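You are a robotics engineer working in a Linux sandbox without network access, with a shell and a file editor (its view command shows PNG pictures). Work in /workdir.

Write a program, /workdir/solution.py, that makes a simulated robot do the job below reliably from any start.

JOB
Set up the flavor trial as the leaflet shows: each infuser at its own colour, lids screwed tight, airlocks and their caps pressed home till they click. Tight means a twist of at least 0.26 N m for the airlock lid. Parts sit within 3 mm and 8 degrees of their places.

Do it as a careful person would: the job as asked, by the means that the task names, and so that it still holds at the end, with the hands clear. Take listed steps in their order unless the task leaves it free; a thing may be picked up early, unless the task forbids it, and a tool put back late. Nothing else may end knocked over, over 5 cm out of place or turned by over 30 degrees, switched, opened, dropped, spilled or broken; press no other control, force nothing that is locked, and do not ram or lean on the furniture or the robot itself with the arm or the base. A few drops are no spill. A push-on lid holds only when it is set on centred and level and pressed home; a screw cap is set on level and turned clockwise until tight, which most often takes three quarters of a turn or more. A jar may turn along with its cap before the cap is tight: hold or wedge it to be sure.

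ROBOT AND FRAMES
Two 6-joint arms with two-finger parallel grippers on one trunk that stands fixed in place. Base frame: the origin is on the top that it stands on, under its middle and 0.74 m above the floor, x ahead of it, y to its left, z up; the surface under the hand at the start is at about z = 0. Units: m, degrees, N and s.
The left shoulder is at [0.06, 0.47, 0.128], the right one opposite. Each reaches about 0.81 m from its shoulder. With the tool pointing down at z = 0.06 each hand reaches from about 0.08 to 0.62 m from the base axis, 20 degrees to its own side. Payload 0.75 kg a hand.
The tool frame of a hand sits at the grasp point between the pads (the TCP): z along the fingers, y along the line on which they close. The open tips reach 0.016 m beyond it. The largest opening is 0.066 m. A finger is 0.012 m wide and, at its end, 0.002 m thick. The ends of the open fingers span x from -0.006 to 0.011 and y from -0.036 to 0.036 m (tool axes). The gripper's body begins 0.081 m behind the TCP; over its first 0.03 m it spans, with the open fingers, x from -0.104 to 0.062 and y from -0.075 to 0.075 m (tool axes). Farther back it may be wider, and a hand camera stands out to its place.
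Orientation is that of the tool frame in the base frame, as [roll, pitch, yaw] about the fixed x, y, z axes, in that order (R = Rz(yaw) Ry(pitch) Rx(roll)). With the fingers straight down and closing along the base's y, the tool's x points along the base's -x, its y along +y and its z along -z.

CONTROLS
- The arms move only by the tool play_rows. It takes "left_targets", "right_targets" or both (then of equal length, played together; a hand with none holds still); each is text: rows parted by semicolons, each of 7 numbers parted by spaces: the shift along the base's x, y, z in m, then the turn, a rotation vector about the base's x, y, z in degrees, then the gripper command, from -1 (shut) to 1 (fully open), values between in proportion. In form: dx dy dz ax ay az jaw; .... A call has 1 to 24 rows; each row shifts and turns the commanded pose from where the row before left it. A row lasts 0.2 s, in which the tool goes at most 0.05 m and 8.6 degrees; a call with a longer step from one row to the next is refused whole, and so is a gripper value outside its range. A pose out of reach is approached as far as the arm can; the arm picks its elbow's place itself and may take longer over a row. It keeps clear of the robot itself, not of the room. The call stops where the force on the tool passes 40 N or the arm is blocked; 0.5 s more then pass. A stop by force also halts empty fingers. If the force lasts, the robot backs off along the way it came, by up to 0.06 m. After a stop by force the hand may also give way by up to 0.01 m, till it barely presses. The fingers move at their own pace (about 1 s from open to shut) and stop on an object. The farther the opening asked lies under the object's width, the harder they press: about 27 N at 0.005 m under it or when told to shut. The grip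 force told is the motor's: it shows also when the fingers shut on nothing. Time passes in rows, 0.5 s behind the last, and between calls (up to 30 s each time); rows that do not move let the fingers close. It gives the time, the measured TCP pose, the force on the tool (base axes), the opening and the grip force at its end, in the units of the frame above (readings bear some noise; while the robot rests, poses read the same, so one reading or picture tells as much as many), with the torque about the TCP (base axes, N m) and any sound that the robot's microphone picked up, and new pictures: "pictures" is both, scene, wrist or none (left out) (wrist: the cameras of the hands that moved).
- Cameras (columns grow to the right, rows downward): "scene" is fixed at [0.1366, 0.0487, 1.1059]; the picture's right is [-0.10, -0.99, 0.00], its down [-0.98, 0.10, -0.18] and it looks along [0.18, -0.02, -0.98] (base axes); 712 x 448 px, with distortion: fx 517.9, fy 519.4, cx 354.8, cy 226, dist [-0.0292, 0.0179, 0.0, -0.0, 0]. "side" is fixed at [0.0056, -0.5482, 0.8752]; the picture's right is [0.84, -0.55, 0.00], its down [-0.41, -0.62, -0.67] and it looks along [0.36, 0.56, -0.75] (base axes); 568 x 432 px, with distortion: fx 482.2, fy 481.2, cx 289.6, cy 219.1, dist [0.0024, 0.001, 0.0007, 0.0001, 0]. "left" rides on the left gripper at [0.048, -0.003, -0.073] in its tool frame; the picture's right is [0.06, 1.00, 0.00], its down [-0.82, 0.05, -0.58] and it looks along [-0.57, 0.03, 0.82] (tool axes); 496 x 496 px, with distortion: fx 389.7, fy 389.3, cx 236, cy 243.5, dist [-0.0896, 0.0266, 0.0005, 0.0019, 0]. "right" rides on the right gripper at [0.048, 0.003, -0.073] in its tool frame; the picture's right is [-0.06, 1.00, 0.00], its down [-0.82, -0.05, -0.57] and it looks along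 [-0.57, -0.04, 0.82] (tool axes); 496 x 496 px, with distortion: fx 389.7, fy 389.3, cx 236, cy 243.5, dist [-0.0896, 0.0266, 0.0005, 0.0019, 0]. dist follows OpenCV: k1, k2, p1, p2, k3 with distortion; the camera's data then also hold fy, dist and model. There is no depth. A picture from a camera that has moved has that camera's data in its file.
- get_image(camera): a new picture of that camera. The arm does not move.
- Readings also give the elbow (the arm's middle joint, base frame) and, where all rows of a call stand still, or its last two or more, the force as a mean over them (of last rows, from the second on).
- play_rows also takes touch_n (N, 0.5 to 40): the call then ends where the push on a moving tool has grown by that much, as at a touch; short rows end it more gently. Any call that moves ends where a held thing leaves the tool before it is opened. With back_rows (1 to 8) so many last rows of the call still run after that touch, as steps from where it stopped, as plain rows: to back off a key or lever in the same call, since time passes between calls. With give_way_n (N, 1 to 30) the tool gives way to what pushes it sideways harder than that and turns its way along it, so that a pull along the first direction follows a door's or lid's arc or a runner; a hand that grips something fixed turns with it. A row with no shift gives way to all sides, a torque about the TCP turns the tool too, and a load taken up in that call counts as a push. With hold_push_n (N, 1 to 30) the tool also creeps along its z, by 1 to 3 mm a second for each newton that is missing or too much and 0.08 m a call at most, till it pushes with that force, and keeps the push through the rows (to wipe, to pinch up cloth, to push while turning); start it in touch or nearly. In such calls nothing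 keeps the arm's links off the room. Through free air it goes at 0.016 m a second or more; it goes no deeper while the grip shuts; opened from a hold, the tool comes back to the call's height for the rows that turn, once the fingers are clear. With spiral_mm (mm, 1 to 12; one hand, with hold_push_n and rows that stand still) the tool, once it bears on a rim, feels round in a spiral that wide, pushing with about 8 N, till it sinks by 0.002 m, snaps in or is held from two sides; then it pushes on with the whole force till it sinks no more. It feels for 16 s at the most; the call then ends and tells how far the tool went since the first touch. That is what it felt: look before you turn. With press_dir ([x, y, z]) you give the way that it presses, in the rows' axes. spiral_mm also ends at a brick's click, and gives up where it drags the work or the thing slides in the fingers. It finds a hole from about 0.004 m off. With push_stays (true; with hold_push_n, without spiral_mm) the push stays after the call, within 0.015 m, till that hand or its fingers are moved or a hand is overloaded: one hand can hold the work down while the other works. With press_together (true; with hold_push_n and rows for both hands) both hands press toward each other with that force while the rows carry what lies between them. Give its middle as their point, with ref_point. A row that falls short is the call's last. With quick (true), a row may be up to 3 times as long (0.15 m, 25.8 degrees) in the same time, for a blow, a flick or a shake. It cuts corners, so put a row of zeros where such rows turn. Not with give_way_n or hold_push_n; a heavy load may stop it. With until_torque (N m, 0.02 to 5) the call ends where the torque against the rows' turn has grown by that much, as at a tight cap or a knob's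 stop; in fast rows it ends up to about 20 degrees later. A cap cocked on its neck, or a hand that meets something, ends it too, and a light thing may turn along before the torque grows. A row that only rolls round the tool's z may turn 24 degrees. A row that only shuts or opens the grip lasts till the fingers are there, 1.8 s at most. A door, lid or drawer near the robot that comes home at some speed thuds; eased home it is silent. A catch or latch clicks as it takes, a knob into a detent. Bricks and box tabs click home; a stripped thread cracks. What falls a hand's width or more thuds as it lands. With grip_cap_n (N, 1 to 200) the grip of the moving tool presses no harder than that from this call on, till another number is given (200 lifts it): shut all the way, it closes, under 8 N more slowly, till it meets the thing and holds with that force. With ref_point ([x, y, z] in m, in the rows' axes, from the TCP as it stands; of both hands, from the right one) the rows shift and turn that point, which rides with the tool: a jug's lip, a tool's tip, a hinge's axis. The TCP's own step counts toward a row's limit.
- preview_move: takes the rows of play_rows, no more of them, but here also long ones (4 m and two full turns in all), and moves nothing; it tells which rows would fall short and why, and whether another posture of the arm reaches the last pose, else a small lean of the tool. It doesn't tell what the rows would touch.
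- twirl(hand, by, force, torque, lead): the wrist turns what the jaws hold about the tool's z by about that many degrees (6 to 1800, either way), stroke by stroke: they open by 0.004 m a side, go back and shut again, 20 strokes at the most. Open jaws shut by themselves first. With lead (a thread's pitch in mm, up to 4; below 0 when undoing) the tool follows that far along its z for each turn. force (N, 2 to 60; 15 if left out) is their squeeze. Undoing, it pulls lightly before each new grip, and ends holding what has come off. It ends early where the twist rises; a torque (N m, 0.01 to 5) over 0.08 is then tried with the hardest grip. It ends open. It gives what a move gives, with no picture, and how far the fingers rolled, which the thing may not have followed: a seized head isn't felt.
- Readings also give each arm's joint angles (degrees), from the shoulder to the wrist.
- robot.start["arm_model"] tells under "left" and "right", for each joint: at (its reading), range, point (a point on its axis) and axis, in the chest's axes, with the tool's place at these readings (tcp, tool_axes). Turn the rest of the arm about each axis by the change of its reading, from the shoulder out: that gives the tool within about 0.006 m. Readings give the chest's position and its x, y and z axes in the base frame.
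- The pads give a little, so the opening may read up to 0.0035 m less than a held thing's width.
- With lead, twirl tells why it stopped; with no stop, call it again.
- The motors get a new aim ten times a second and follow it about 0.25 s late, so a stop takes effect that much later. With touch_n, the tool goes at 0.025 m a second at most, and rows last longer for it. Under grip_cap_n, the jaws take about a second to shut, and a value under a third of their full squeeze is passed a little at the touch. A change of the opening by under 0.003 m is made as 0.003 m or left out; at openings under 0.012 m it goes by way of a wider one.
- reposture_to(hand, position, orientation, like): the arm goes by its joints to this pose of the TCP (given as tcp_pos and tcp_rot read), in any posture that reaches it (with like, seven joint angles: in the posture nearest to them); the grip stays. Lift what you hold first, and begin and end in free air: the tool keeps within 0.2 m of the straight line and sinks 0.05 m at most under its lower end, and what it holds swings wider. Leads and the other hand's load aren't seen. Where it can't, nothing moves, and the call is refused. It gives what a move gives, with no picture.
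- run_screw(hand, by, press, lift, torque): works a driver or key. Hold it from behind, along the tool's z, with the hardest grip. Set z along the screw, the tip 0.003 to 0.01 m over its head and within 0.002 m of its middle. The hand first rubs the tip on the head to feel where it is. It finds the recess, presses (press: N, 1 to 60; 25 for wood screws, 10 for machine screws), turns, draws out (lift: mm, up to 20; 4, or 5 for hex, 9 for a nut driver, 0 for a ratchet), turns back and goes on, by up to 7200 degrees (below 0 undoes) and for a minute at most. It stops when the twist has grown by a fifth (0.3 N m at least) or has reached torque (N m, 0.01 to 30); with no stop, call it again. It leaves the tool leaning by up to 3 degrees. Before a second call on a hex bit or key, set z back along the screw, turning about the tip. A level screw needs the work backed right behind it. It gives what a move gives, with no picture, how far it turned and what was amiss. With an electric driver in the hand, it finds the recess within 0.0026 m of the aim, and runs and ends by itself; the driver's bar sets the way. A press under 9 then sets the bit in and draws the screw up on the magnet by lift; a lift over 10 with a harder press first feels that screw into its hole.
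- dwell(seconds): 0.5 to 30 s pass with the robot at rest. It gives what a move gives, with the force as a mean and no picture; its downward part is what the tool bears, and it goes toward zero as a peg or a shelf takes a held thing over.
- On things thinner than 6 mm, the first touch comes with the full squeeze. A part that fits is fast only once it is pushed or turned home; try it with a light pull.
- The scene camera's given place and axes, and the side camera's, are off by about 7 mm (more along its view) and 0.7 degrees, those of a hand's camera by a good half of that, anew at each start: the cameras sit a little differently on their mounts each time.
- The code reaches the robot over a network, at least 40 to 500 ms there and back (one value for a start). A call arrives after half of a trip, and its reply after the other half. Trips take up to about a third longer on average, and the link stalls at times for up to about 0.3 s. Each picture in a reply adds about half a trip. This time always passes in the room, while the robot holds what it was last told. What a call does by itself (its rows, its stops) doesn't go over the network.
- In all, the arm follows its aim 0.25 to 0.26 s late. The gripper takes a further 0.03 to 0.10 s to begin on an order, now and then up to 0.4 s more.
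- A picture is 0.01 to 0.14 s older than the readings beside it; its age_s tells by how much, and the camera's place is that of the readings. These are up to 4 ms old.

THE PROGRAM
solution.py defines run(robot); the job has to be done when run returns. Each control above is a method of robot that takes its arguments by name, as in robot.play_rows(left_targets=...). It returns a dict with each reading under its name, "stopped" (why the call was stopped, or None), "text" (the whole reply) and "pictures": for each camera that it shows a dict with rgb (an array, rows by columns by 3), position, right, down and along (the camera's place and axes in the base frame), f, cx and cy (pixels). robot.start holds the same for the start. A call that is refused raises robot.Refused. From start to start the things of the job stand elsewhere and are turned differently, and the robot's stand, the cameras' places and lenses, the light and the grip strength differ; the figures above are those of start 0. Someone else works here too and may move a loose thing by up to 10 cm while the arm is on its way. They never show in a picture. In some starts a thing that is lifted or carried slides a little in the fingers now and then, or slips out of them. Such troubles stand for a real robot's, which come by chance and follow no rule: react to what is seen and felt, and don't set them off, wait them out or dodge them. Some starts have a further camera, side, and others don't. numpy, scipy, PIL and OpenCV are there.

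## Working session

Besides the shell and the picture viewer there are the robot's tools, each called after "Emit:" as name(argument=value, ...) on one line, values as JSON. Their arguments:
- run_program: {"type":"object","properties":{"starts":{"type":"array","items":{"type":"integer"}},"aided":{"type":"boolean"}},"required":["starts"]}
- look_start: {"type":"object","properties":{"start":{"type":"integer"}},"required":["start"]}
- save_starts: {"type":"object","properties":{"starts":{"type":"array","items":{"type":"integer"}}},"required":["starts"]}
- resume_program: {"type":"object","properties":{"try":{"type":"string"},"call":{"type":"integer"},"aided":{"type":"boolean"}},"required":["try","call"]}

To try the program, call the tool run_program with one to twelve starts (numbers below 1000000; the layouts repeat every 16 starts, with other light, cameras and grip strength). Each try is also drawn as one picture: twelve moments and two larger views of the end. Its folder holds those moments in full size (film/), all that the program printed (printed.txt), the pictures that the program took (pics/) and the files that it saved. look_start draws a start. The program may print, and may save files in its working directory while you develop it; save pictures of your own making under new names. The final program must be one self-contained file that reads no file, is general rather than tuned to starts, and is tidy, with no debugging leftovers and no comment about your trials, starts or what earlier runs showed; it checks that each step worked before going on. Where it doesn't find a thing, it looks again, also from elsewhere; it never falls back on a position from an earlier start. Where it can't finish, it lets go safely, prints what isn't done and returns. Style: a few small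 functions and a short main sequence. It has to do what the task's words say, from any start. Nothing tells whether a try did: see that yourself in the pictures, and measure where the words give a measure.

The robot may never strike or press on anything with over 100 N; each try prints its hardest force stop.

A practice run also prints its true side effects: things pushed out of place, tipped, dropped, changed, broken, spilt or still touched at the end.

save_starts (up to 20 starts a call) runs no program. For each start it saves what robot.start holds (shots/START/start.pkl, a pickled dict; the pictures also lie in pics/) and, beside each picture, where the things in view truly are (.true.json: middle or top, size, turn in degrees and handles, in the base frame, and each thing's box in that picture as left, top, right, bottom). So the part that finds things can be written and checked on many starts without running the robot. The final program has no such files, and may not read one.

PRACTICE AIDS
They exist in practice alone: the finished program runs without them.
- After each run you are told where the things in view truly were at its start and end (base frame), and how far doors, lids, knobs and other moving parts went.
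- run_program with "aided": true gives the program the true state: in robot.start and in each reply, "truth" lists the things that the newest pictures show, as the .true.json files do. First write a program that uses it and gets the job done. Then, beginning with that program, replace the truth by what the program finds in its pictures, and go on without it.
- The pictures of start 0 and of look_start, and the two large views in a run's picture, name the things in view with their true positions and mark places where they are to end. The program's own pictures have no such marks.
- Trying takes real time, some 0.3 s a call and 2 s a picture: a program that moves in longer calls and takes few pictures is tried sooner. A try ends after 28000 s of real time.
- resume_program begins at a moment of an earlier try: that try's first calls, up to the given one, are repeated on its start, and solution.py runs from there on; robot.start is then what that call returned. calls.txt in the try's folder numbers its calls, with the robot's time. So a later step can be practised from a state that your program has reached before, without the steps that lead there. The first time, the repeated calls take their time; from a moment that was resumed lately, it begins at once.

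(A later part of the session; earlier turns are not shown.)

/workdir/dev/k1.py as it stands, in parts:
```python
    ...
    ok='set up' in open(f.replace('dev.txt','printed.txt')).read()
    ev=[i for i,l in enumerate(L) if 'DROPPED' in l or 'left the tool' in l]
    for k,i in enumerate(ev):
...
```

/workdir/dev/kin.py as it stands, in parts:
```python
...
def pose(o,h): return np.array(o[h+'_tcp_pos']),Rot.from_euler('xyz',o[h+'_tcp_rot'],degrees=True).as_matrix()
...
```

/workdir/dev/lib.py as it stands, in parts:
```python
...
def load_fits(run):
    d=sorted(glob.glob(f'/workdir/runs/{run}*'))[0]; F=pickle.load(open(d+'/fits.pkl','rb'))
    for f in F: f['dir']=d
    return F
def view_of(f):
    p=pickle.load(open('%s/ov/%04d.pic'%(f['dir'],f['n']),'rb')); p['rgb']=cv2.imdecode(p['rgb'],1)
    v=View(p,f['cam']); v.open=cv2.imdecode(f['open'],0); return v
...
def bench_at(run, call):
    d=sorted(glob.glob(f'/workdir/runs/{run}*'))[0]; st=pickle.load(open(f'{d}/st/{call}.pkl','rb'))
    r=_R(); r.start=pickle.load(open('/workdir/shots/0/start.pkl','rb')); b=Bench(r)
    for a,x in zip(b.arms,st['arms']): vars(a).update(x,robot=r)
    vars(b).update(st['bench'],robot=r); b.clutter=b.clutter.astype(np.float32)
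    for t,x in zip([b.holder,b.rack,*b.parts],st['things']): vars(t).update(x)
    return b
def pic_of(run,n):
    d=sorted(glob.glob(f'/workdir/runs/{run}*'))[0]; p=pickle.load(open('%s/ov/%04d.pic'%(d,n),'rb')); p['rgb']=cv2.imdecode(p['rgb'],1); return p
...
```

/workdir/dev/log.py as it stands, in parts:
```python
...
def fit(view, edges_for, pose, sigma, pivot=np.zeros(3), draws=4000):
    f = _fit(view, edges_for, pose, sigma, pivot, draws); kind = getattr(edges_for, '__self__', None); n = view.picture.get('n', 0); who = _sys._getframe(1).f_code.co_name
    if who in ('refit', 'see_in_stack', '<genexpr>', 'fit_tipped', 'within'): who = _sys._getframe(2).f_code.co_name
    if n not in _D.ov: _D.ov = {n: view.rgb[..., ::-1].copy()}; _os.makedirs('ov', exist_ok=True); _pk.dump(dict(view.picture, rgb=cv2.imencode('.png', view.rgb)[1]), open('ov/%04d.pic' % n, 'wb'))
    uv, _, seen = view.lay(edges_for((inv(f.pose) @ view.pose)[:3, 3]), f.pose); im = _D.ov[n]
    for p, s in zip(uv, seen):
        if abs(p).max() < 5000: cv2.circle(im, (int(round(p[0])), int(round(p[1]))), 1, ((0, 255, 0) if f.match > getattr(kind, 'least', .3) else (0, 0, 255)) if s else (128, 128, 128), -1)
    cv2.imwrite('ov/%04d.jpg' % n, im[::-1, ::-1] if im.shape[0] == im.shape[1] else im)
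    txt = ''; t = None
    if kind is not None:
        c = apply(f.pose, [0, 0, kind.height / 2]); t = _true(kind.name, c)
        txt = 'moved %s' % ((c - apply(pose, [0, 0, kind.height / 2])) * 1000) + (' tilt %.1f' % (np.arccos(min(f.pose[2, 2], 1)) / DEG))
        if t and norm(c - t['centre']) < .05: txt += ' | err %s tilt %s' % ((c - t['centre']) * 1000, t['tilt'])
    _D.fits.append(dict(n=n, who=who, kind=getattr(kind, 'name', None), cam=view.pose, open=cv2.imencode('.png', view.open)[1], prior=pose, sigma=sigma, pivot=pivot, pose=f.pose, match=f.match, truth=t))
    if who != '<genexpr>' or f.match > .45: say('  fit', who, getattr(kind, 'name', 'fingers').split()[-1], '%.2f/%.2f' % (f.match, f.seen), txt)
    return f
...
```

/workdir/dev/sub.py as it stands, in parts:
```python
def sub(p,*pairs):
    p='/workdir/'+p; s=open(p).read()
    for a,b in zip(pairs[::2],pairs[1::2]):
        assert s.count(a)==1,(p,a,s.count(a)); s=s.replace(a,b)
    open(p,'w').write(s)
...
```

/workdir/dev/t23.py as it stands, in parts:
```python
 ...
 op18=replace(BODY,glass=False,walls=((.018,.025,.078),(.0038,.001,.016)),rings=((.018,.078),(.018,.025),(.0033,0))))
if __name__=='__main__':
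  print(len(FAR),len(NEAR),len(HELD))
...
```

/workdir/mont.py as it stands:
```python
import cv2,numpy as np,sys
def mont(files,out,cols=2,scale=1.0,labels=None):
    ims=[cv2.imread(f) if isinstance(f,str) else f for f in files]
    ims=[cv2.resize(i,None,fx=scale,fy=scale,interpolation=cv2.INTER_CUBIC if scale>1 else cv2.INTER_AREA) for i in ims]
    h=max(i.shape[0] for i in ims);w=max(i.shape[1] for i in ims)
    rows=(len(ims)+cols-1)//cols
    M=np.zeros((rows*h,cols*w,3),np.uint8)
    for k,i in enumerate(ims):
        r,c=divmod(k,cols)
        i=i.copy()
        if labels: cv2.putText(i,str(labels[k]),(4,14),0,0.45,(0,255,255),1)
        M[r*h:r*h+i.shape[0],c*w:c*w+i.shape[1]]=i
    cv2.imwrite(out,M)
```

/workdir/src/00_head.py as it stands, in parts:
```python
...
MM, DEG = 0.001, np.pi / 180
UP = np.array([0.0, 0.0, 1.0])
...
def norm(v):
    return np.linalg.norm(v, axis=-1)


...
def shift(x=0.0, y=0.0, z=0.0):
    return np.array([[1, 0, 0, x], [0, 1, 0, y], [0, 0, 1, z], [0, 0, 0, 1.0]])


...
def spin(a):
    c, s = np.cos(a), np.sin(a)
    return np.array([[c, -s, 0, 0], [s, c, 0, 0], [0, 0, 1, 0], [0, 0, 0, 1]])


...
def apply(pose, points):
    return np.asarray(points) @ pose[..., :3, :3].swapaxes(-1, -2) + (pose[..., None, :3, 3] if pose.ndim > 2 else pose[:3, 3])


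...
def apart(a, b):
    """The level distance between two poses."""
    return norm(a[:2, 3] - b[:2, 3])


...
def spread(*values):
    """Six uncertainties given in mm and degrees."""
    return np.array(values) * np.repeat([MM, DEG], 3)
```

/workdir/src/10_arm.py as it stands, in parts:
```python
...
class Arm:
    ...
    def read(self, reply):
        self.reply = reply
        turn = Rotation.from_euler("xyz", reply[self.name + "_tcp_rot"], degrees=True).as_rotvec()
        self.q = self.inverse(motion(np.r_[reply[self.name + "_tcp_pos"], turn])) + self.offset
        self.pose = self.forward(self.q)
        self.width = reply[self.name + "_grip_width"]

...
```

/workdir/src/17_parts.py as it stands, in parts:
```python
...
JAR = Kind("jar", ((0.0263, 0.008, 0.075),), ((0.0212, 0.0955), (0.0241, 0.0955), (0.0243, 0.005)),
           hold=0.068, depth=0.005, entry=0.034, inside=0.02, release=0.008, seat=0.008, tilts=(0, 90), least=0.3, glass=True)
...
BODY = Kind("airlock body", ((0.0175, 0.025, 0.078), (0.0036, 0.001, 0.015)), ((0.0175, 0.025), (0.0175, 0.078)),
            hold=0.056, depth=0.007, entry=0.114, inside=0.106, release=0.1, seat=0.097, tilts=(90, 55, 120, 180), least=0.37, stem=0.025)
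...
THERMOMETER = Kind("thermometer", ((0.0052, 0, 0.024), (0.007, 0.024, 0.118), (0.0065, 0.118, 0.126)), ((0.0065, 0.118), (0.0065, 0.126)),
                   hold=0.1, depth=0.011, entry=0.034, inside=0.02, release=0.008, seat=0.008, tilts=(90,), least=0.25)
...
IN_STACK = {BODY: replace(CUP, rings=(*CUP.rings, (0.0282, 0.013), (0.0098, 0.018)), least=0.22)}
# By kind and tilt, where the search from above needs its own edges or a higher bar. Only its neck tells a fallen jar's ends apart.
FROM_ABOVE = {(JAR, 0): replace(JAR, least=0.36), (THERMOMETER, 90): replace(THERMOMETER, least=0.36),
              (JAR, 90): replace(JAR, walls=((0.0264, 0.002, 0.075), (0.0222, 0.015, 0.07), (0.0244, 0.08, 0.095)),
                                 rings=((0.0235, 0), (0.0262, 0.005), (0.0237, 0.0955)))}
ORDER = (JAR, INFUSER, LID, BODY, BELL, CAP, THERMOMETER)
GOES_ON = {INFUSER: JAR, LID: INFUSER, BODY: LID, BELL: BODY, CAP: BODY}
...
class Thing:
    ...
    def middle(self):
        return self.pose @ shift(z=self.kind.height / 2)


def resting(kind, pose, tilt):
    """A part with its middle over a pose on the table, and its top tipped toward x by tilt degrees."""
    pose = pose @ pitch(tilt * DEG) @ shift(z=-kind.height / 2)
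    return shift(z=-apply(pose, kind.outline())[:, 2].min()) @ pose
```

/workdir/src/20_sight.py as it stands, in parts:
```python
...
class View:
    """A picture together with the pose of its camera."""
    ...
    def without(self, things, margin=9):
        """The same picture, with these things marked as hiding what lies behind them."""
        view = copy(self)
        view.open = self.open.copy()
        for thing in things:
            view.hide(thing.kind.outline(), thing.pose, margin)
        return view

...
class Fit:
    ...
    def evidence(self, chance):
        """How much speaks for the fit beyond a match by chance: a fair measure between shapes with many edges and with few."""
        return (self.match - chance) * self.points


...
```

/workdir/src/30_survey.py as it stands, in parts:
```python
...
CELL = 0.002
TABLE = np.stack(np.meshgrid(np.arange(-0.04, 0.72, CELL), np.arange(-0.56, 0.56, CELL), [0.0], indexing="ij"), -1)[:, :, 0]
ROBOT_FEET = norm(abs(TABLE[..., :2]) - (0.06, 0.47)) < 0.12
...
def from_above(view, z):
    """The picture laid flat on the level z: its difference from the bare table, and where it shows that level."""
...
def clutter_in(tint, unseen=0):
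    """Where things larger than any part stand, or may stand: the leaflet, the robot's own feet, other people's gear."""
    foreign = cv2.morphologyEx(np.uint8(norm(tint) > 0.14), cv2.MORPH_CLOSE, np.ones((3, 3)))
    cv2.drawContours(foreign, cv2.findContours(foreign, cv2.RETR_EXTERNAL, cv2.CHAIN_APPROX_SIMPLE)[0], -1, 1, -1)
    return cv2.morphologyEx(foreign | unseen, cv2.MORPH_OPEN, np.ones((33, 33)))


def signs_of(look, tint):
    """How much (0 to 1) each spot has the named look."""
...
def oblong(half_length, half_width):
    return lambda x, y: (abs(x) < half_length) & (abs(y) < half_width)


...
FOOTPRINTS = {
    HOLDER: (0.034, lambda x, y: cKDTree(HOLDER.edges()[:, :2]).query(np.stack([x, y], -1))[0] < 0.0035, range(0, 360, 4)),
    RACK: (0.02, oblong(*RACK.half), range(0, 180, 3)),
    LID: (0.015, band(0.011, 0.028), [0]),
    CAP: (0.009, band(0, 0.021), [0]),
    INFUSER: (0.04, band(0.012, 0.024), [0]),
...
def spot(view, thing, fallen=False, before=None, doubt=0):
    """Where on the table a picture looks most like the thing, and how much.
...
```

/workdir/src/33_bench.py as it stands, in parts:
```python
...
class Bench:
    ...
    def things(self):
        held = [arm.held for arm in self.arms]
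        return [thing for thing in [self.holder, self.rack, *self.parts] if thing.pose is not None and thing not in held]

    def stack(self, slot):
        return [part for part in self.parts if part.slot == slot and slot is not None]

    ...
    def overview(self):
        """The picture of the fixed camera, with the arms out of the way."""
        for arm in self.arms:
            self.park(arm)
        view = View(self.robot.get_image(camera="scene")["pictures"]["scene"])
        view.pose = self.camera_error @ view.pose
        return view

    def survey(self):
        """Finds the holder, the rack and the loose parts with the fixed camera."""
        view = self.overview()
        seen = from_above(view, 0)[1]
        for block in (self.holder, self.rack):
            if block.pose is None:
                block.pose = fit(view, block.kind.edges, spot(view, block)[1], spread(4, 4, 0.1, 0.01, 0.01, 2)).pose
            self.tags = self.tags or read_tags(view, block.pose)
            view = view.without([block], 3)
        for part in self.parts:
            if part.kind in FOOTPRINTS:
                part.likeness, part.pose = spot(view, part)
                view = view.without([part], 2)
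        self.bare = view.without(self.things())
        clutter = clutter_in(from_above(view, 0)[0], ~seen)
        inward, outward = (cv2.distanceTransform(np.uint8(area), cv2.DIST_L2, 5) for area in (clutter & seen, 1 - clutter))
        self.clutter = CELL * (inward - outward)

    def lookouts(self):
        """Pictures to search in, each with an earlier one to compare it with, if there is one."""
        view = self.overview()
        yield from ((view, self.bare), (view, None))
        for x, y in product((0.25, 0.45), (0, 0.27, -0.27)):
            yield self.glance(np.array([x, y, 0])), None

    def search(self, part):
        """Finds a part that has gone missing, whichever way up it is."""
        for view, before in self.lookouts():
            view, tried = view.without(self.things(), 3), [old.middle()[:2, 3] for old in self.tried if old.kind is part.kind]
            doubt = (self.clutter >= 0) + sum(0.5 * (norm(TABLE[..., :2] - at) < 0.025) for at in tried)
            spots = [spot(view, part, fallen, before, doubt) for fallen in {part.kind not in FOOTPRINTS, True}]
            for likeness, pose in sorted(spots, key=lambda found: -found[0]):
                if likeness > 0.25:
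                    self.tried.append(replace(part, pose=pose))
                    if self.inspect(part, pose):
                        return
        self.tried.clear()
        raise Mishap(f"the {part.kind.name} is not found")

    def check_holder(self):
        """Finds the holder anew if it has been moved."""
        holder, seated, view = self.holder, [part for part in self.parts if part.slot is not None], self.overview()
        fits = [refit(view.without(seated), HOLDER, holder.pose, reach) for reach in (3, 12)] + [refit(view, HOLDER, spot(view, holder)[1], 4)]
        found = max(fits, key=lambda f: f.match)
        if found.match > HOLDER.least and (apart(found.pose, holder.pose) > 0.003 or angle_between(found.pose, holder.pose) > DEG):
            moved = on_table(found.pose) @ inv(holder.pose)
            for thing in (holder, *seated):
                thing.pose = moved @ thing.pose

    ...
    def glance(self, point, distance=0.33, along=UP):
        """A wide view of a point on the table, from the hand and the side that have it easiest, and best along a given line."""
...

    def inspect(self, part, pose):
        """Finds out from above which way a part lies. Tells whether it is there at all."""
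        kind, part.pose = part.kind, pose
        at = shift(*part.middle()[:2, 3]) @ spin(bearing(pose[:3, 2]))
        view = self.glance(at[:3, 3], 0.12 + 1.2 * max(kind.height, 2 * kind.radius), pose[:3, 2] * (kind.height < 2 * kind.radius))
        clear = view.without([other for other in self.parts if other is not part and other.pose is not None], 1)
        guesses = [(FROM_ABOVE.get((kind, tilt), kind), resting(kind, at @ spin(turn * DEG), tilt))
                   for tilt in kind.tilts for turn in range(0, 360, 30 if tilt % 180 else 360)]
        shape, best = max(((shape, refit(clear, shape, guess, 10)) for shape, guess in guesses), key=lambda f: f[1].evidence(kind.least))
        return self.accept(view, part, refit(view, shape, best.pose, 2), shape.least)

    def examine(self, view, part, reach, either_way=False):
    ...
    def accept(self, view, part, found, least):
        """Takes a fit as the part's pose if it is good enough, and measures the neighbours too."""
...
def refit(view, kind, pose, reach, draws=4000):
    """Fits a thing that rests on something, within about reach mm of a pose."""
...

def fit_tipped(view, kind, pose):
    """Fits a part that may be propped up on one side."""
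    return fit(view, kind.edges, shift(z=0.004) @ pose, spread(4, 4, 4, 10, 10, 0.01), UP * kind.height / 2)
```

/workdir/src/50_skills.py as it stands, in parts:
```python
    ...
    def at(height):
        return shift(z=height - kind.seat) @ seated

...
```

```bash
cd /workdir && python3 - <<'E'
exec(open('/workdir/dev/lib.py').read())
n=sorted(int(f[-8:-4]) for f in glob.glob('/workdir/runs/051_start155/ov/*.pic')); k=[i for i in n if 203<i<212][-1]
b=pic_of('051_start155',k)['rgb'][...,::-1]; cv2.imwrite('v/a.png',cv2.resize(b,None,fx=2,fy=2,interpolation=cv2.INTER_CUBIC))
E
grep -a "^20[0-4] " runs/051_start155/calls.log | cut -c1-200
```

```text
200 r grip<pick_up [189.9 -93.2  72.6] F [ 0.2 -1.5  2. ] w 52.5 jar[188, -91, 48]/0/-112
201 r travel<put_in [283.1 -44.6 195.4] F [ -6.3 -10.8  -5.8] w 52.4 jar[281, -42, 170]/0/-112 hol[279, -9, 17]/0/-90
202 r grip<travel [283.8 -44.3 196.1] F [0.1 0.4 0.2] w 66.0 jar[281, -45, 82]/1/-111 hol[279, -9, 17]/0/-90
203 r travel<put_in [283.8 -44.3 196.1] F [0.5 0.5 0.1] w 66.0 jar[281, -44, 82]/0/-111 hol[279, -9, 17]/0/-90
204 r relax<let_go [283.9 -44.1 196.1] F [-1.7 -1.8 -0.5] w 66.0 jar[281, -44, 82]/0/-111 hol[279, -9, 17]/0/-90
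```

View /workdir/v/a.png

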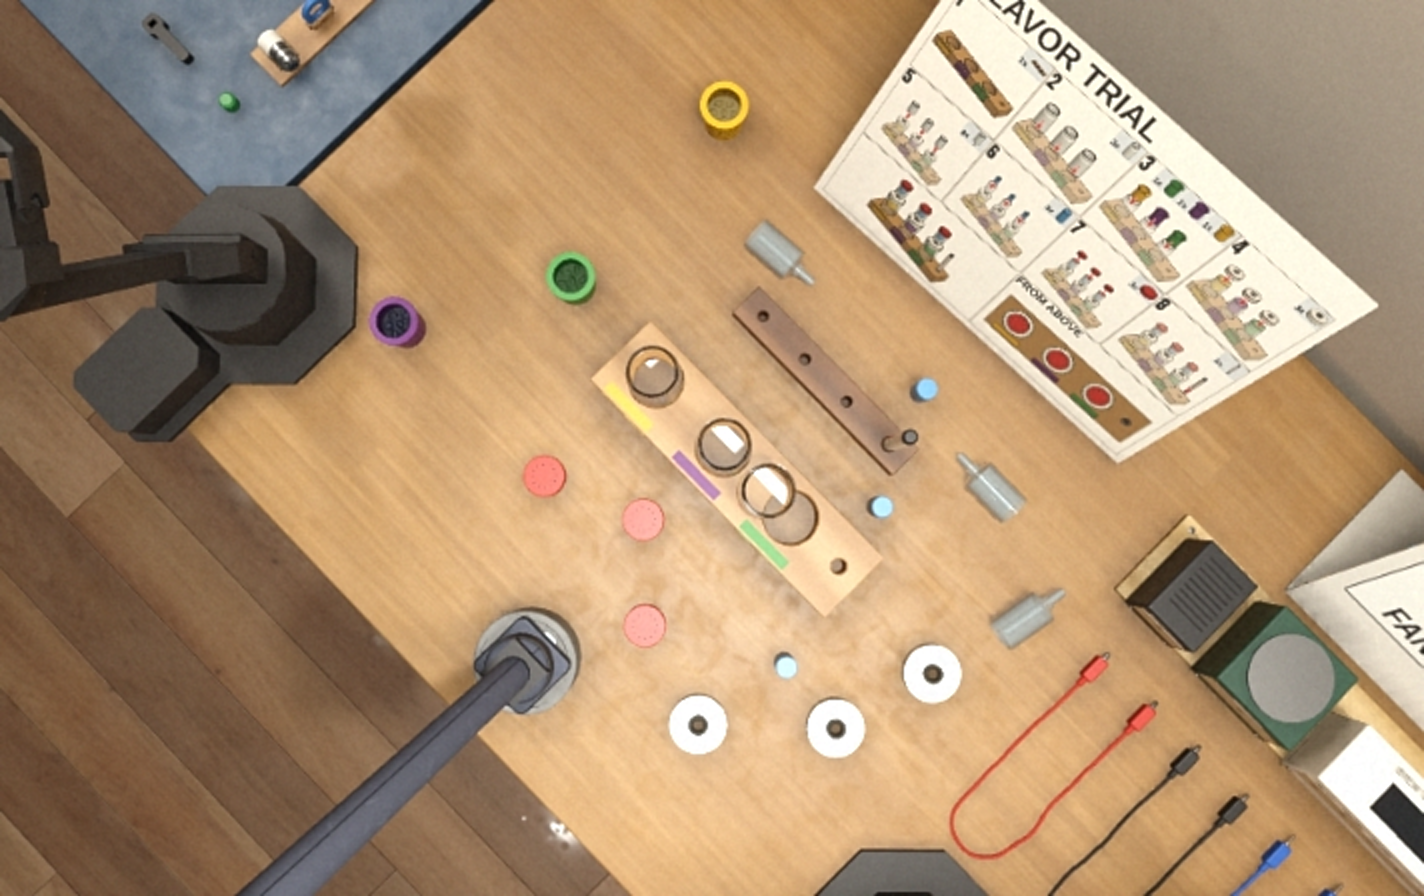

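```bash
cd /workdir && cat > dev/k2.py <<'E'
exec(open('/workdir/dev/lib.py').read())
import time
def tumbled(view, clear, kind, at):
    fs=[]
    for tilt in (0,30,60,90,120,150,180):
        shape=FROM_ABOVE.get((kind, 90*(0<tilt<180)), kind)
        for turn in range(0,360,30 if tilt%180 else 360):
            g=shift(z=.017)@resting(kind,at@spin(turn*DEG),tilt)
            fs.append((shape,fit(clear,shape.edges,g,spread(11,11,11,9,9,.01),UP*kind.height/2)))
    shape,best=max(fs,key=lambda f:f[1].evidence(kind.least))
    return shape,fit(view,shape.edges,best.pose,spread(2,2,2,2,2,.01),UP*kind.height/2)
F=load_fits('055_start197'); I=[k for k,f in enumerate(F) if f['who']=='inspect' and f['kind']=='jar' and f['n']>150]
for k in I[int(sys.argv[1]):34:2]:
    f=F[k]; g=F[k-1]; at=shift(*apply(g['prior'],[0,0,.048])[:2]); t0=time.time()
    shape,r=tumbled(view_of(f),view_of(g),JAR,at); c=apply(r.pose,[0,0,.048])
    print(f['n'],'was %.2f now %.2f/%.2f'%(f['match'],r.match,r.seen),'tilt %.0f'%(np.arccos(r.pose[2,2])/DEG),c*1000,'at',at[:2,3]*1000,f['truth'] and (f['truth']['tilt'],f['truth']['centre']) if norm(c[:2]-(.242,.135))<.06 else '','%.0fs'%(time.time()-t0),flush=True)
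E
(timeout 570 python3 dev/k2.py 0 > v/k2a.txt & timeout 570 python3 dev/k2.py 1 > v/k2b.txt; wait); sort -n v/k2a.txt v/k2b.txt
```

```text
157 was 0.23 now 0.36/1.00 tilt 71 [235.1 134.8  39.1] at [229.9 140.2] (70, [0.242, 0.135, 0.04]) 5s
163 was 0.18 now 0.33/1.00 tilt 129 [ 420.7 -440.4   43.9] at [ 432.1 -437.8]  6s
166 was 0.26 now 0.38/1.00 tilt 104 [ 254.8 -553.7   57.4] at [ 234.2 -540.1]  6s
178 was 0.25 now 0.36/1.00 tilt 132 [ 401.2 -503.3   57.9] at [ 405.8 -489.9]  6s
181 was 0.22 now 0.38/1.00 tilt 111 [ 247.8 -444.5   64.2] at [ 230.2 -452.1]  6s
192 was 0.14 now 0.23/1.00 tilt 37 [ 527.5 -347.6   95.9] at [ 500.2 -335.9]  6s
198 was 0.30 now 0.38/1.00 tilt 94 [ 243.6 -445.6   70.7] at [ 216.2 -428.1]  5s
202 was 0.19 now 0.30/1.00 tilt 48 [ 587.1 -116.2   52. ] at [ 560.1 -135.8]  6s
214 was 0.27 now 0.42/1.00 tilt 138 [499.1 406.2  43. ] at [480.1 402.2]  5s
229 was 0.24 now 0.37/1.00 tilt 71 [234.9 134.5  39.2] at [229.9 140.2] (70, [0.242, 0.135, 0.04]) 6s
232 was 0.28 now 0.34/1.00 tilt 101 [687.8 466.7  60.3] at [662.2 481.9]  6s
237 was 0.25 now 0.38/1.00 tilt 103 [ 254.7 -553.3   57.5] at [ 234.2 -540.1]  6s
249 was 0.27 now 0.38/1.00 tilt 47 [ 384.8 -499.8   66.4] at [ 399.8 -489.8]  6s
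252 was 0.20 now 0.39/1.00 tilt 36 [ 247.7 -239.2   68.3] at [ 230.2 -270.1]  5s
264 was 0.20 now 0.19/1.00 tilt 91 [ 513.3 -330.5   54.4] at [ 504.2 -341.9]  5s
270 was 0.29 now 0.38/1.00 tilt 110 [ 245.  -444.1   63.7] at [ 216.2 -428.1]  4s
274 was 0.18 now 0.30/1.00 tilt 47 [ 585.4 -123.    60. ] at [ 562.1 -133.8]  6s
286 was 0.26 now 0.42/1.00 tilt 136 [504.4 407.3  35.3] at [478.1 402.2]  5s
294 was 0.19 now 0.31/1.00 tilt 130 [ 404.5 -437.3   59.5] at [ 422.1 -431.8]  6s
304 was 0.23 now 0.38/1.00 tilt 71 [235.  134.1  39.5] at [229.9 140.2] (70, [0.242, 0.135, 0.04]) 5s
307 was 0.27 now 0.36/1.00 tilt 101 [665.4 463.   77.1] at [649.8 484.1]  6s
312 was 0.25 now 0.37/1.00 tilt 111 [ 252.4 -553.1   56.8] at [ 234.2 -540.1]  5s
324 was 0.26 now 0.38/1.00 tilt 47 [ 383.3 -499.7   68.8] at [ 399.8 -489.9]  6s
327 was 0.22 now 0.38/1.00 tilt 111 [ 246.6 -444.9   63.6] at [ 230.2 -454.1]  5s
338 was 0.21 now 0.23/1.00 tilt 143 [ 531.6 -344.    86.9] at [ 504.2 -337.9]  6s
344 was 0.30 now 0.39/1.00 tilt 94 [ 243.4 -445.5   70.3] at [ 216.2 -428.1]  5s
348 was 0.17 now 0.29/1.00 tilt 45 [ 585.9 -119.2   59.3] at [ 562.1 -135.8]  5s
360 was 0.26 now 0.40/1.00 tilt 138 [499.3 407.1  43.3] at [478.1 400.2]  5s
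368 was 0.17 now 0.33/1.00 tilt 130 [ 419.3 -440.2   43.2] at [ 424.1 -433.8]  6s
378 was 0.24 now 0.37/1.00 tilt 71 [235.  134.5  39.2] at [229.9 140.2] (70, [0.242, 0.135, 0.04]) 5s
381 was 0.28 now 0.37/0.98 tilt 101 [671.9 463.9  76.7] at [664.2 481.9]  6s
386 was 0.25 now 0.38/1.00 tilt 103 [ 255.2 -553.5   57.5] at [ 234.2 -540.1]  5s
398 was 0.29 now 0.38/1.00 tilt 132 [ 402.5 -503.7   56.3] at [ 403.8 -491.9]  6s
401 was 0.21 now 0.39/1.00 tilt 36 [ 247.5 -242.7   72.2] at [ 230.2 -268.1]  5s
```

```bash
cd /workdir && grep -a "^14[4-6] " runs/055_start197/calls.log | cut -c1-160; cat > dev/k3.py <<'E'
exec(open('/workdir/dev/lib.py').read())
def spot2(view, thing, fallen=False, before=None, doubt=0):
    kind = thing.kind
    level, inside, turns = (kind.radius, oblong(kind.height / 2, kind.radius), range(0, 180, 6)) if fallen else FOOTPRINTS[kind]
    tint, seen = from_above(view, level)
    if before:
        tint -= from_above(before, level)[0] * seen[..., None]
    blind = cv2.dilate(clutter_in(tint), np.ones((5, 5))) | ~seen | ROBOT_FEET
    signs = np.float32(signs_of("glass" if fallen and kind.glass else thing.look, tint) * (1 - blind))
    n = int(np.hypot(max(kind.half[0], kind.height / 2), 0.04) / CELL) + 6
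    grid = CELL * np.stack(np.meshgrid(np.arange(-n, n + 1), np.arange(-n, n + 1), [0], indexing="ij"), -1)[:, :, 0]
    best = -np.inf, None
    for turn in DEG * np.array(turns):
        shape = inside(*np.moveaxis(apply(spin(-turn), grid), -1, 0)[:2]).astype(np.float32)
        rim = cv2.dilate(shape, np.ones((9, 9))) - cv2.dilate(shape, np.ones((3, 3)))
        score = (cv2.filter2D(signs, -1, shape / shape.sum(), borderType=cv2.BORDER_CONSTANT)
                 - cv2.filter2D(np.maximum(signs, blind / np.float32(2)), -1, rim / rim.sum()) - doubt)
        if score.max() > best[0]:
            best = score.max(), shift(*TABLE.reshape(-1, 3)[score.argmax()]) @ spin(turn)
    return best[0], resting(kind, best[1], 90) if fallen or kind is BODY else best[1]
def cases():
  for f in sorted(glob.glob('/workdir/runs/04[7-9]*/dev.txt')+glob.glob('/workdir/runs/05[0125]*/dev.txt')):
    L=open(f).read().splitlines(); name=f.split('/')[-2]; d=f[:-8]
    for i,l in enumerate(L):
        if 'DROPPED' in l or 'left the tool' in l:
            n=int(l[1:l.index(']')]); pk=next(x for x in L[i::-1] if 'pick_up ->' in x)
            kind=next(k for k in ORDER if k.name in pk); at=np.array(re.search(r'at \[(.*?)\]',pk).group(1).split(),float)/1000
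            ov=next((int(x[1:x.index(']')]) for x in L[i:] if 'check_holder' in x),None)
            sts=[s for s in sorted(int(s.split('/')[-1][:-4]) for s in glob.glob(d+'/st/*')) if s<n]
            if ov and sts: yield name,n,kind,at,ov,sts[-1],L[i:]
if __name__=='__main__':
  for name,n,kind,at,ov,st,L in list(cases())[int(sys.argv[1])::2]:
    b=bench_at(name,st); part=min((p for p in b.parts if p.kind is kind and p.pose is not None),key=lambda p:norm(p.middle()[:3,3]-at),default=b.thermometer); part.pose=part.slot=None
    p,c,o=b.bare; p=dict(p,rgb=cv2.imdecode(p['rgb'],1)); old=View(p,c); old.open=cv2.imdecode(o,0)
    new=View(p,c); m=View(p,c).without([b.holder,b.rack],13).open; new.open=old.open|(new.open&(1-m))
    v=View(pic_of(name,ov)); v.pose=b.camera_error@v.pose; doubt=b.clutter>=0
    A=[spot(v.without(b.things(),3),part,fl,old,doubt) for fl in {kind not in FOOTPRINTS,True}]
    B=[spot2(v.without([t for t in b.things() if t in b.parts],3),part,fl,new,doubt) for fl in {kind not in FOOTPRINTS,True}]
    s=lambda S:' '.join('%.2f(%d,%d)'%(l,*(apply(q,UP*kind.height/2)[:2]*1000)) for l,q in sorted(S,key=lambda x:-x[0]))
    print(name[:3],name[9:],kind.name.split()[-1][:5],'| old',s(A),'| new',s(B),flush=True)
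E
(timeout 570 python3 dev/k3.py 0 > v/k2a.txt & timeout 570 python3 dev/k3.py 1 > v/k2b.txt; wait); sort -k3,3 -k1,2 v/k2a.txt v/k2b.txt
```

```text
144 l grip<pick_up [166.1 231.3  69. ] F [ 0.9 -2.4  6.5] w 51.4 jar[172, 245, 48]/0/-88
145 l travel<put_in [196.  138.2 128.1] F [ 0.4 -0.3  0.6] w 15.8 jar[242, 135, 40]/70/12 cap[221, 110, 6]/0/168
146 l relax<let_go [195.5 137.9 128.2] F [-1.6  2.3 -0.4] w 0.0 jar[242, 135, 40]/70/12 cap[221, 110, 6]/0/168
049 112 bell | old 0.83(-23,-161) 0.73(-21,-153) | new 0.83(-23,-161) 0.73(-21,-153)
049 114 bell | old 0.99(258,-327) 0.73(260,-331) | new 0.99(258,-327) 0.73(260,-331)
049 118 bell | old 0.98(-15,90) 0.78(-7,88) | new 0.98(-15,90) 0.78(-7,88)
047 92 body | old 0.88(372,-199) 0.77(374,-199) | new 0.89(372,-199) 0.78(374,-201)
048 104 body | old 0.84(446,146) 0.70(446,146) | new 0.96(446,144) 0.81(444,144)
049 123 body | old 0.79(112,60) 0.64(112,60) | new 0.79(112,60) 0.64(112,60)
049 112 cap | old 0.97(168,164) 0.57(158,158) | new 0.97(168,164) 0.57(158,158)
049 115 infus | old 0.89(258,364) 0.72(254,360) | new 0.89(258,364) 0.72(254,360)
049 117 infus | old 0.06(462,68) 0.00(56,186) | new 0.82(430,70) 0.67(424,68)
049 120 infus | old 0.75(594,386) 0.58(568,374) | new 0.75(594,386) 0.58(568,374)
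049 124 infus | old 0.53(514,212) 0.47(510,210) | new 0.57(516,212) 0.48(510,210)
049 112 lid | old 0.97(124,68) 0.61(106,64) | new 0.97(124,68) 0.61(106,64)
049 120 therm | old 0.03(440,-123) | new 0.25(424,-29)Traceback (most recent call last):
  File "/workdir/dev/k3.py", line 37, in <module>
    A=[spot(v.without(b.things(),3),part,fl,old,doubt) for fl in {kind not in FOOTPRINTS,True}]
       ~~~~^^^^^^^^^^^^^^^^^^^^^^^^^^^^^^^^^^^^^^^^^^^
  File "<string>", line 649, in spot
  File "<string>", line 615, in signs_of
ValueError: matmul: Input operand 1 has a mismatch in its core dimension 0, with gufunc signature (n?,k),(k,m?)->(n?,m?) (size 0 is different from 3)
Traceback (most recent call last):
  File "/workdir/dev/k3.py", line 37, in <module>
    A=[spot(v.without(b.things(),3),part,fl,old,doubt) for fl in {kind not in FOOTPRINTS,True}]
       ~~~~^^^^^^^^^^^^^^^^^^^^^^^^^^^^^^^^^^^^^^^^^^^
  File "<string>", line 649, in spot
  File "<string>", line 615, in signs_of
ValueError: matmul: Input operand 1 has a mismatch in its core dimension 0, with gufunc signature (n?,k),(k,m?)->(n?,m?) (size 0 is different from 3)
```

```bash
cd /workdir && sed -i 's/part.pose=part.slot=None$/part.pose=part.slot=None; part.look="thin line" if kind is JAR else part.look/' dev/k3.py && (timeout 570 python3 dev/k3.py 0 > v/k2a.txt & timeout 570 python3 dev/k3.py 1 > v/k2b.txt; wait); sort -k3,3 -k1,2 v/k2a.txt v/k2b.txt | awk '{if ($6==$(NF-1) && NF>9) print $1,$2,$3,"same",$6; else print}'
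```

```text
049 112 bell same 0.83(-23,-161)
049 114 bell same 0.99(258,-327)
049 118 bell same 0.98(-15,90)
051 147 bell | old 0.84(174,-3) 0.78(172,2) | new 0.83(174,-3) 0.78(172,2)
051 147 bell same 0.98(476,-163)
051 148 bell same 0.96(176,-91)
051 150 bell | old 0.53(302,-41) 0.33(304,-37) | new 0.73(310,-43) 0.69(310,-39)
051 154 bell same 0.70(240,-13)
051 158 bell same 0.83(534,-213)
047 92 body | old 0.88(372,-199) 0.77(374,-199) | new 0.89(372,-199) 0.78(374,-201)
048 104 body | old 0.84(446,146) 0.70(446,146) | new 0.96(446,144) 0.81(444,144)
049 123 body same 0.79(112,60)
049 125 body | old 0.65(292,120) 0.50(288,122) | new 0.92(294,120) 0.76(294,122)
050 139 body same 0.87(372,-353)
051 146 body | old 0.92(512,-5) 0.72(514,-5) | new 0.97(512,-5) 0.81(512,-5)
051 147 body same 0.36(122,24)
051 152 body | old 0.72(468,56) 0.58(472,54) | new 0.93(466,54) 0.80(466,54)
051 154 body same 0.72(206,-19)
051 159 body | old 0.08(700,156) 0.07(702,154) | new 0.80(542,42) 0.68(540,42)
049 112 cap same 0.97(168,164)
049 115 cap same 0.97(180,-61)
049 118 cap same 0.97(272,18)
051 144 cap | old 0.97(242,112) 0.57(250,104) | new 0.96(242,112) 0.58(250,102)
051 147 cap same 0.96(184,-47)
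051 148 cap same 0.99(240,-37)
051 150 cap same 0.99(270,-13)
051 159 cap same 0.96(118,-221)
049 115 infus same 0.89(258,364)
049 117 infus | old 0.06(462,68) 0.00(56,186) | new 0.82(430,70) 0.67(424,68)
049 120 infus same 0.75(594,386)
049 124 infus | old 0.53(514,212) 0.47(510,210) | new 0.57(516,212) 0.48(510,210)
051 149 infus | old 0.00(306,292) 0.00(76,84) | new 0.71(392,98) 0.46(390,88)
051 154 infus same 0.79(270,202)
049 114 jar same 0.80(464,216)
049 115 jar same 0.72(406,228)
049 123 jar same 0.79(374,310)
049 125 jar same 0.81(456,168)
049 126 jar | old 0.49(92,308) 0.31(80,306) | new 0.73(92,308) 0.31(80,306)
050 137 jar same 0.80(160,214)
051 145 jar same 0.79(144,252)
051 148 jar same 0.39(174,118)
051 149 jar same 0.50(24,188)
051 154 jar | old 0.53(574,318) 0.20(532,290) | new 0.54(574,318) 0.20(532,290)
051 155 jar | old 0.10(248,460) 0.06(526,194) | new 0.80(288,-45) 0.41(280,-51)
051 158 jar same 0.82(102,224)
052 165 jar same 0.31(-1,246)
052 171 jar | old 0.62(194,-85) 0.38(196,-95) | new 0.65(196,-87) 0.44(200,-97)
055 197 jar | old 0.34(230,140) 0.09(234,156) | new 0.49(236,138) 0.13(234,156)
049 112 lid same 0.97(124,68)
049 118 lid same 0.85(384,-195)
049 120 lid same 0.84(356,-267)
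049 124 lid | old 0.62(524,312) 0.57(534,324) | new 0.60(536,324) 0.56(536,324)
051 144 lid same 0.97(284,-217)
051 145 lid | old 0.67(514,-115) 0.33(520,-119) | new 0.69(514,-115) 0.49(522,-119)
051 146 lid same 0.47(198,-131)
051 152 lid same 0.87(274,-203)
049 120 therm | old 0.03(440,-123) | new 0.25(424,-29)
049 123 therm | old 0.70(376,-65) | new 0.76(376,-65)
049 125 therm | old 0.52(492,-119) | new 0.72(500,-117)
051 144 therm | old 0.73(524,-25) | new 0.81(522,-27)
051 146 therm | old 0.20(452,-115) | new 0.69(450,-115)
051 150 therm | old 0.17(482,-117) | new 0.85(398,-129)
051 158 therm | old 0.00(238,-514) | new 0.33(292,-47)
051 159 therm | old 0.09(666,182) | new 0.76(656,166)
```

```bash
cd /workdir && python3 - <<'E'
exec(open('/workdir/dev/sub.py').read())
sub('src/30_survey.py','''    blind = cv2.dilate(clutter_in(tint), np.ones((5, 5))) | ~seen | ROBOT_FEET
    if before:
        tint -= from_above(before, level)[0] * seen[..., None]
''','''    if before:
        tint -= from_above(before, level)[0] * seen[..., None]
    blind = cv2.dilate(clutter_in(tint), np.ones((5, 5))) | ~seen | ROBOT_FEET
''')
sub('src/17_parts.py','''# By kind and tilt, where the search from above needs its own edges or a higher bar. Only its neck tells a fallen jar's ends apart.
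FROM_ABOVE = {(JAR, 0): replace(JAR, least=0.36), (THERMOMETER, 90): replace(THERMOMETER, least=0.36),
              (JAR, 90): replace(JAR, walls=((0.0264, 0.002, 0.075), (0.0222, 0.015, 0.07), (0.0244, 0.08, 0.095)),
                                 rings=((0.0235, 0), (0.0262, 0.005), (0.0237, 0.0955)))}
''','''# The ends of a jar look alike end on. From the side, its neck and its thick foot tell them apart.
FALLEN_JAR = replace(JAR, walls=((0.0264, 0.002, 0.075), (0.0222, 0.015, 0.07), (0.0244, 0.08, 0.095)),
                     rings=((0.0235, 0), (0.0262, 0.005), (0.0237, 0.0955)))
''')
sub('src/33_bench.py','''        view = self.overview()
        seen = from_above(view, 0)[1]
''','''        view = whole = self.overview()
        seen = from_above(view, 0)[1]
''','''        self.bare = view.without(self.things())
''','''        self.bare = whole.without([part for part in self.parts if part.pose is not None])
''','''        """Pictures to search in, each with an earlier one to compare it with, if there is one."""
        view = self.overview()
        yield from ((view, self.bare), (view, None))
        for x, y in product((0.25, 0.45), (0, 0.27, -0.27)):
            yield self.glance(np.array([x, y, 0])), None
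''','''        """Pictures to search in, with what is known blanked out, each with an earlier one to compare it with, if there is one."""
        view = self.overview()
        yield view.without([part for part in self.things() if part in self.parts], 3), self.bare
        yield view.without(self.things(), 3), None
        for x, y in product((0.25, 0.45), (0, 0.27, -0.27)):
            yield self.glance(np.array([x, y, 0])).without(self.things(), 3), None
''','''            view, tried = view.without(self.things(), 3), [old.middle()[:2, 3] for old in self.tried if old.kind is part.kind]
''','''            tried = [old.middle()[:2, 3] for old in self.tried if old.kind is part.kind]
''','''                    if self.inspect(part, pose):
''','''                    if self.inspect(part, pose, tumbled=before is not None):
''','''    def inspect(self, part, pose):
        """Finds out from above which way a part lies. Tells whether it is there at all."""
''','''    def inspect(self, part, pose, tumbled=False):
        """Finds out from above which way a part lies: if it has tumbled, also on or against other things. Tells whether it is there."""
''','''        guesses = [(FROM_ABOVE.get((kind, tilt), kind), resting(kind, at @ spin(turn * DEG), tilt))
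                   for tilt in kind.tilts for turn in range(0, 360, 30 if tilt % 180 else 360)]
        shape, best = max(((shape, refit(clear, shape, guess, 10)) for shape, guess in guesses), key=lambda f: f[1].evidence(kind.least))
        return self.accept(view, part, refit(view, shape, best.pose, 2), shape.least)
''','''        for tilts, fitter, reach in [(kind.tilts, refit, 10)] + [(range(0, 181, 30), fit_tipped, 12)] * tumbled:
            fits = [(shape, fitter(clear, shape, guess, reach)) for shape, guess in ways_to_lie(kind, at, tilts)]
            shape, best = max(fits, key=lambda pair: pair[1].evidence(kind.least))
            if (found := refit(view, shape, best.pose, 2)).match >= shape.least:
                break
        return self.accept(view, part, found, shape.least)
''','''def fit_tipped(view, kind, pose):
    """Fits a part that may be propped up on one side."""
    return fit(view, kind.edges, shift(z=0.004) @ pose, spread(4, 4, 4, 10, 10, 0.01), UP * kind.height / 2)
''','''def fit_tipped(view, kind, pose, reach=4):
    """Fits a part that may be raised or propped up on one side."""
    return fit(view, kind.edges, shift(z=reach * MM) @ pose, spread(reach, reach, reach, 10, 10, 0.01), UP * kind.height / 2)


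def ways_to_lie(kind, at, tilts):
    """The poses of a part at a place, at these tilts and all turns, each with the shape to look for."""
    for tilt in tilts:
        shape = FALLEN_JAR if kind is JAR and tilt % 180 else replace(kind, least=max(kind.least, 0.36))
        yield from ((shape, resting(kind, at @ spin(turn * DEG), tilt)) for turn in range(0, 360, 30 if tilt % 180 else 360))
''')
sub('dev/log.py',"'fit_tipped', 'within'): who = _sys._getframe(2).f_code.co_name","'fit_tipped', 'within'): who = _sys._getframe(2).f_code.co_name\n    if who == '<listcomp>' or (who == 'inspect' and sigma[1] > .005): who = '<genexpr>'")
E
grep -n "ways_to_lie\|FALLEN_JAR" src/*.py | cut -c1-120; for s in 198 199 196 200; do echo == $s; grep -B7 MISHAP runs/055_start$s/dev.txt | grep -v "genexpr\|refine\|accept" | cut -c1-230; done
```

```text
src/17_parts.py:91:FALLEN_JAR = replace(JAR, walls=((0.0264, 0.002, 0.075), (0.0222, 0.015, 0.07), (0.0244, 0.08, 0.095)
src/33_bench.py:170:            fits = [(shape, fitter(clear, shape, guess, reach)) for shape, guess in ways_to_lie(kind
src/33_bench.py:216:def ways_to_lie(kind, at, tilts):
src/33_bench.py:219:        shape = FALLEN_JAR if kind is JAR and tilt % 180 else replace(kind, least=max(kind.least, 0.
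== 198
[70]   fit inspect body 0.54/1.00 moved [-0.2  1.3  0.1] tilt 89.3 | err [-3.5  2.4 -1.8] tilt 90
[70] === advance jar t 166
[70] pick_up jar left slot 1 tilt 0 head 40 open 66 cost 1.3 turn True at [124.  222.   47.8]
[77]   fit examine jar 0.11/0.74 moved [-10.9 -14.6  -0.1] tilt 0.0
[77]   fit examine jar 0.11/0.92 moved [-3.8 -3.4 -2. ] tilt 13.0
[77] !!! MISHAP the jar is not where it was
--
[158] pick_up jar left slot 2 tilt 24 head -30 open 66 cost 3.8 turn True at [496.  212.   47.8]
[161]   fit examine jar 0.47/0.88 moved [ 1.3  3.4 -0.7] tilt 0.3 | err [-4.7  1.4 -0.9] tilt 0
[166]   fit examine jar 0.46/0.88 moved [-0.1 -0.1  0.2] tilt 0.5 | err [-4.8  1.3 -0.7] tilt 0
[167] reach_in -> [ 0.4 -1.   1. ] F [-8.1  4.9 -0.4] Mz -0.07 w 66.0 g 0
[168] pick_up -> jar left slot 2 tilt 24 head -30 open 66 cost 3.0 turn True at [497.2 215.3  47.3] F [-5.5  4.  -0.1] Mz 0.10 w 52.4 g 17 grasp off [5.2 0.  4. ]
[171]   fit see_held jar 0.43/0.76 moved [-0.6  0.8 -1. ] tilt 0.7 | err [-4.9  1.7 -0.9] tilt 0
[171]   fit see_place holder 0.76/0.06 moved [-0.2  1.5  0.2] tilt 0.0 | err [-4.5  1.3  0.2] tilt 0
[171] !!! MISHAP the jar's place is not seen
== 199
[244]   fit see_held jar 0.57/0.83 moved [ 0.7 -0.2 -0.4] tilt 1.5 | err [ -8.9 -11.2  -1.4] tilt 21
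[252] lower -> None s(0.5,0.1,2.4) s(2.0,0.3,0.9) s(-0.1,-0.6,0.3) 36(0.1,-0.6,-0.5|3) 32(-1.0,0.3,-0.7|3) 28(-0.7,-1.3,1.9|5) 25(-1.6,-3.5,4.6|9)
[253]   fit see_held jar 0.64/0.85 moved [ 3.7  2.6 -1.3] tilt 7.4 | err [-5.4 -8.6 -2.5] tilt 21
[255]   fit see_held jar 0.56/0.84 moved [-0.5 -0.8 -1. ] tilt 1.3 | err [ -9.7 -11.5  -2.7] tilt 21
[263] lower -> None s(1.2,2.2,-0.4) s(-0.6,-1.9,0.7) s(0.3,-0.0,0.2) 36(0.3,-0.2,-1.5|2) 32(0.0,-0.4,0.4|8) 28(-1.5,-0.9,3.3|10) 25(-2.0,-1.6,6.3|13)
[264]   fit see_held jar 0.60/0.86 moved [ 1.   2.3 -2.3] tilt 5.1 | err [-8.5 -8.8 -4.7] tilt 24
[266]   fit see_held jar 0.48/0.86 moved [ 0.4  0.3 -2.3] tilt 3.3 | err [-10.8 -11.2  -6.9] tilt 25
[266] !!! MISHAP the jar does not go in
--
[307]   fit see_held jar 0.48/0.81 moved [ 0.9  0.6 -0.4] tilt 0.7 | err [-0.2 -2.1 -0. ] tilt 2
[311]   fit check_seat jar 0.55/1.00 moved [-0.1  0.1 -1.1] tilt 0.6 | err [-0.  -3.4  0.1] tilt 0
[311]   fit check_seat jar 0.55/1.00 moved [-0.1  0.2 -5.1] tilt 0.6 | err [-0.1 -3.4  0.1] tilt 0
[311] === advance jar t 477
[311] pick_up jar right slot 2 tilt -12 head -80 open 66 cost 2.5 turn True at [160.  120.   42.8]
[318]   fit examine jar 0.12/1.00 moved [-8.8 -0.  -1.4] tilt 0.1 | err [-33.8 -22.   -6.6] tilt 0
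[318]   fit examine jar 0.33/0.91 moved [11.1  0.2 -0.8] tilt 25.7 | err [-13.9 -21.8  -2. ] tilt 0
[318] !!! MISHAP the jar is not where it was
--
[425]   fit see_held infuser 0.70/0.84 moved [-0.4  0.1  0.2] tilt 0.1 | err [ 0.  -3.9  2.2] tilt 1
[429]   fit check_seat infuser 0.77/1.00 moved [ 0.   1.2 -0.3] tilt 0.7 | err [-0.3 -4.4  0. ] tilt 0
[429]   fit check_seat infuser 0.77/1.00 moved [-0.7  0.9 -4. ] tilt 2.5 | err [-1.  -4.8  0.4] tilt 0
[429] === advance infuser t 664
[429] pick_up infuser left slot 2 tilt -24 head -30 open 64 cost 2.8 turn True at [266.  328.   23.5]
[432]   fit examine infuser 0.06/1.00 moved [-2.1 11.3 -0. ] tilt 0.0
[432]   fit examine infuser 0.05/1.00 moved [ 9.2  3.  -0.5] tilt 18.9
[432] !!! MISHAP the infuser is not where it was
--
[674]   fit see_place holder 0.00/0.01 moved [ 0.  -0.3 -0. ] tilt 0.0 | err [-1.  -5.2 -0. ] tilt 0
[674]   fit see_place infuser 0.71/0.70 moved [-1.1  0.2  0.3] tilt 0.2 | err [-0.7 -5.3  0.3] tilt 0
[683] lower -> None s(-1.2,1.9,2.1) s(1.3,0.5,1.9) s(0.1,-0.8,-5.8) s(-0.8,0.6,-3.8) 108(-1.3,-0.4,-5.7|-1) 104(-1.2,-0.1,-1.8|3) 101(-0.8,0.6,1.2|5) 97(0.1,1.9,4.6|7)
[684]   fit see_held lid 0.69/0.85 moved [-0.  -0.2  0.2] tilt 1.7
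[688]   fit come_off_lid lid 0.16/0.93 moved [ 0.6 -3.  -4.2] tilt 2.1
[690]   fit check_seat lid 0.28/1.00 moved [-3.4 -3.6 -2. ] tilt 2.1
[690]   fit check_seat lid 0.76/1.00 moved [-4.4 -7.5  3. ] tilt 25.2
[690] !!! MISHAP the lid sits askew
== 196
[711]   fit examine body 0.48/0.86 moved [ 1.4 -0.4  2. ] tilt 90.3 | err [3.2 4.2 3. ] tilt 90
[711]   fit examine body 0.64/0.51 moved [-0.4  0.6 -1.1] tilt 91.3 | err [21.7 21.1  1.8] tilt 90
[712] reach_in -> [ 0.4 -1.1 -1.7] F [-13.7  -8.    1.1] Mz 0.19 w 43.7 g 0
[713] pick_up -> airlock body right slot 2 tilt -109 head -149 open 44 cost 15.2 turn False at [537.2 -67.8  21. ] F [-1.1 -0.3  2.1] Mz 0.08 w 34.4 g 18 grasp off [16.2  0.  13.9]
[713] set_down airlock body
[714]    TEXT ['right hand out of reach, approached as far as the arm can: row 8 (row 8: joint 6 at its end (1 is at the shoulder); short by 0.006 m and 5.0 degrees)']
[716]    FELL SHORT travel [354.5 -27.6 -25. ]
[716] !!! MISHAP the hand has met something
== 200
[286]   fit see_held infuser 0.77/0.79 moved [-0.2 -0.1  0.1] tilt 0.6 | err [1.1 0.6 0.1] tilt 1
[290]   fit check_seat infuser 0.73/1.00 moved [ 0.8 -0.  -0. ] tilt 0.2 | err [ 2.3  0.9 -0.9] tilt 0
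[290]   fit check_seat infuser 0.74/1.00 moved [ 2.1 -2.4 -3.1] tilt 7.4 | err [ 3.6 -1.5  0. ] tilt 0
[290] === advance lid t 504
[290] pick_up lid right slot 2 tilt 0 head -50 open 66 cost 1.2 turn True at [ 382. -264.   11.]
[296]   fit examine lid 0.07/1.00 moved [-1.7  1.   0.4] tilt 0.0
[296]   fit examine lid 0.07/1.00 moved [-1.5 -1.6 -0.6] tilt 2.4
[296] !!! MISHAP the lid is not where it was
--
[598] === advance airlock body t 1068
[598] pick_up airlock body left slot 2 tilt 90 head -91 open 51 cost 10.0 turn False at [515.9 159.1  15.1]
[602]   fit examine body 0.52/0.66 moved [-0.8  0.9  0.5] tilt 90.7 | err [ 4.1 -2.  -2.4] tilt 90
[608]   fit examine body 0.51/0.66 moved [-0.2 -0.6 -0.1] tilt 90.7 | err [ 3.9 -2.5 -2.5] tilt 90
[608]   fit examine body 0.42/1.00 moved [-0.1 -2.  -1.8] tilt 95.1 | err [  3.2 -29.5  -4.6] tilt 90
[608] !!! MISHAP the airlock body does not lie as it seemed
--
[614]   fit check_holder holder 0.53/0.45 moved [ 0.8  0.5 -0.6] tilt 0.0 | err [ 3.6 -0.7 -0.6] tilt 0
[614] spot -> holder 0.47 [322.  14.]
[614]   fit check_holder holder 0.42/1.00 moved [-0.9 -0.4 -1. ] tilt 0.0 | err [ 3.1 -1.4 -1. ] tilt 0
[614] === advance airlock body t 1101
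[614] pick_up airlock body left slot 2 tilt -70 head -92 open 44 cost 9.2 turn True at [514.2 132.5  13.4]
[617]   fit examine body 0.21/1.00 moved [ 1.4 -9.5 -0.1] tilt 98.6 | err [  4.5 -39.   -4.7] tilt 90
[617]   fit examine body 0.25/1.00 moved [ 0.3  2.5 -1.5] tilt 89.3 | err [  3.4 -27.   -2.1] tilt 90
[617] !!! MISHAP the airlock body is not where it was
```

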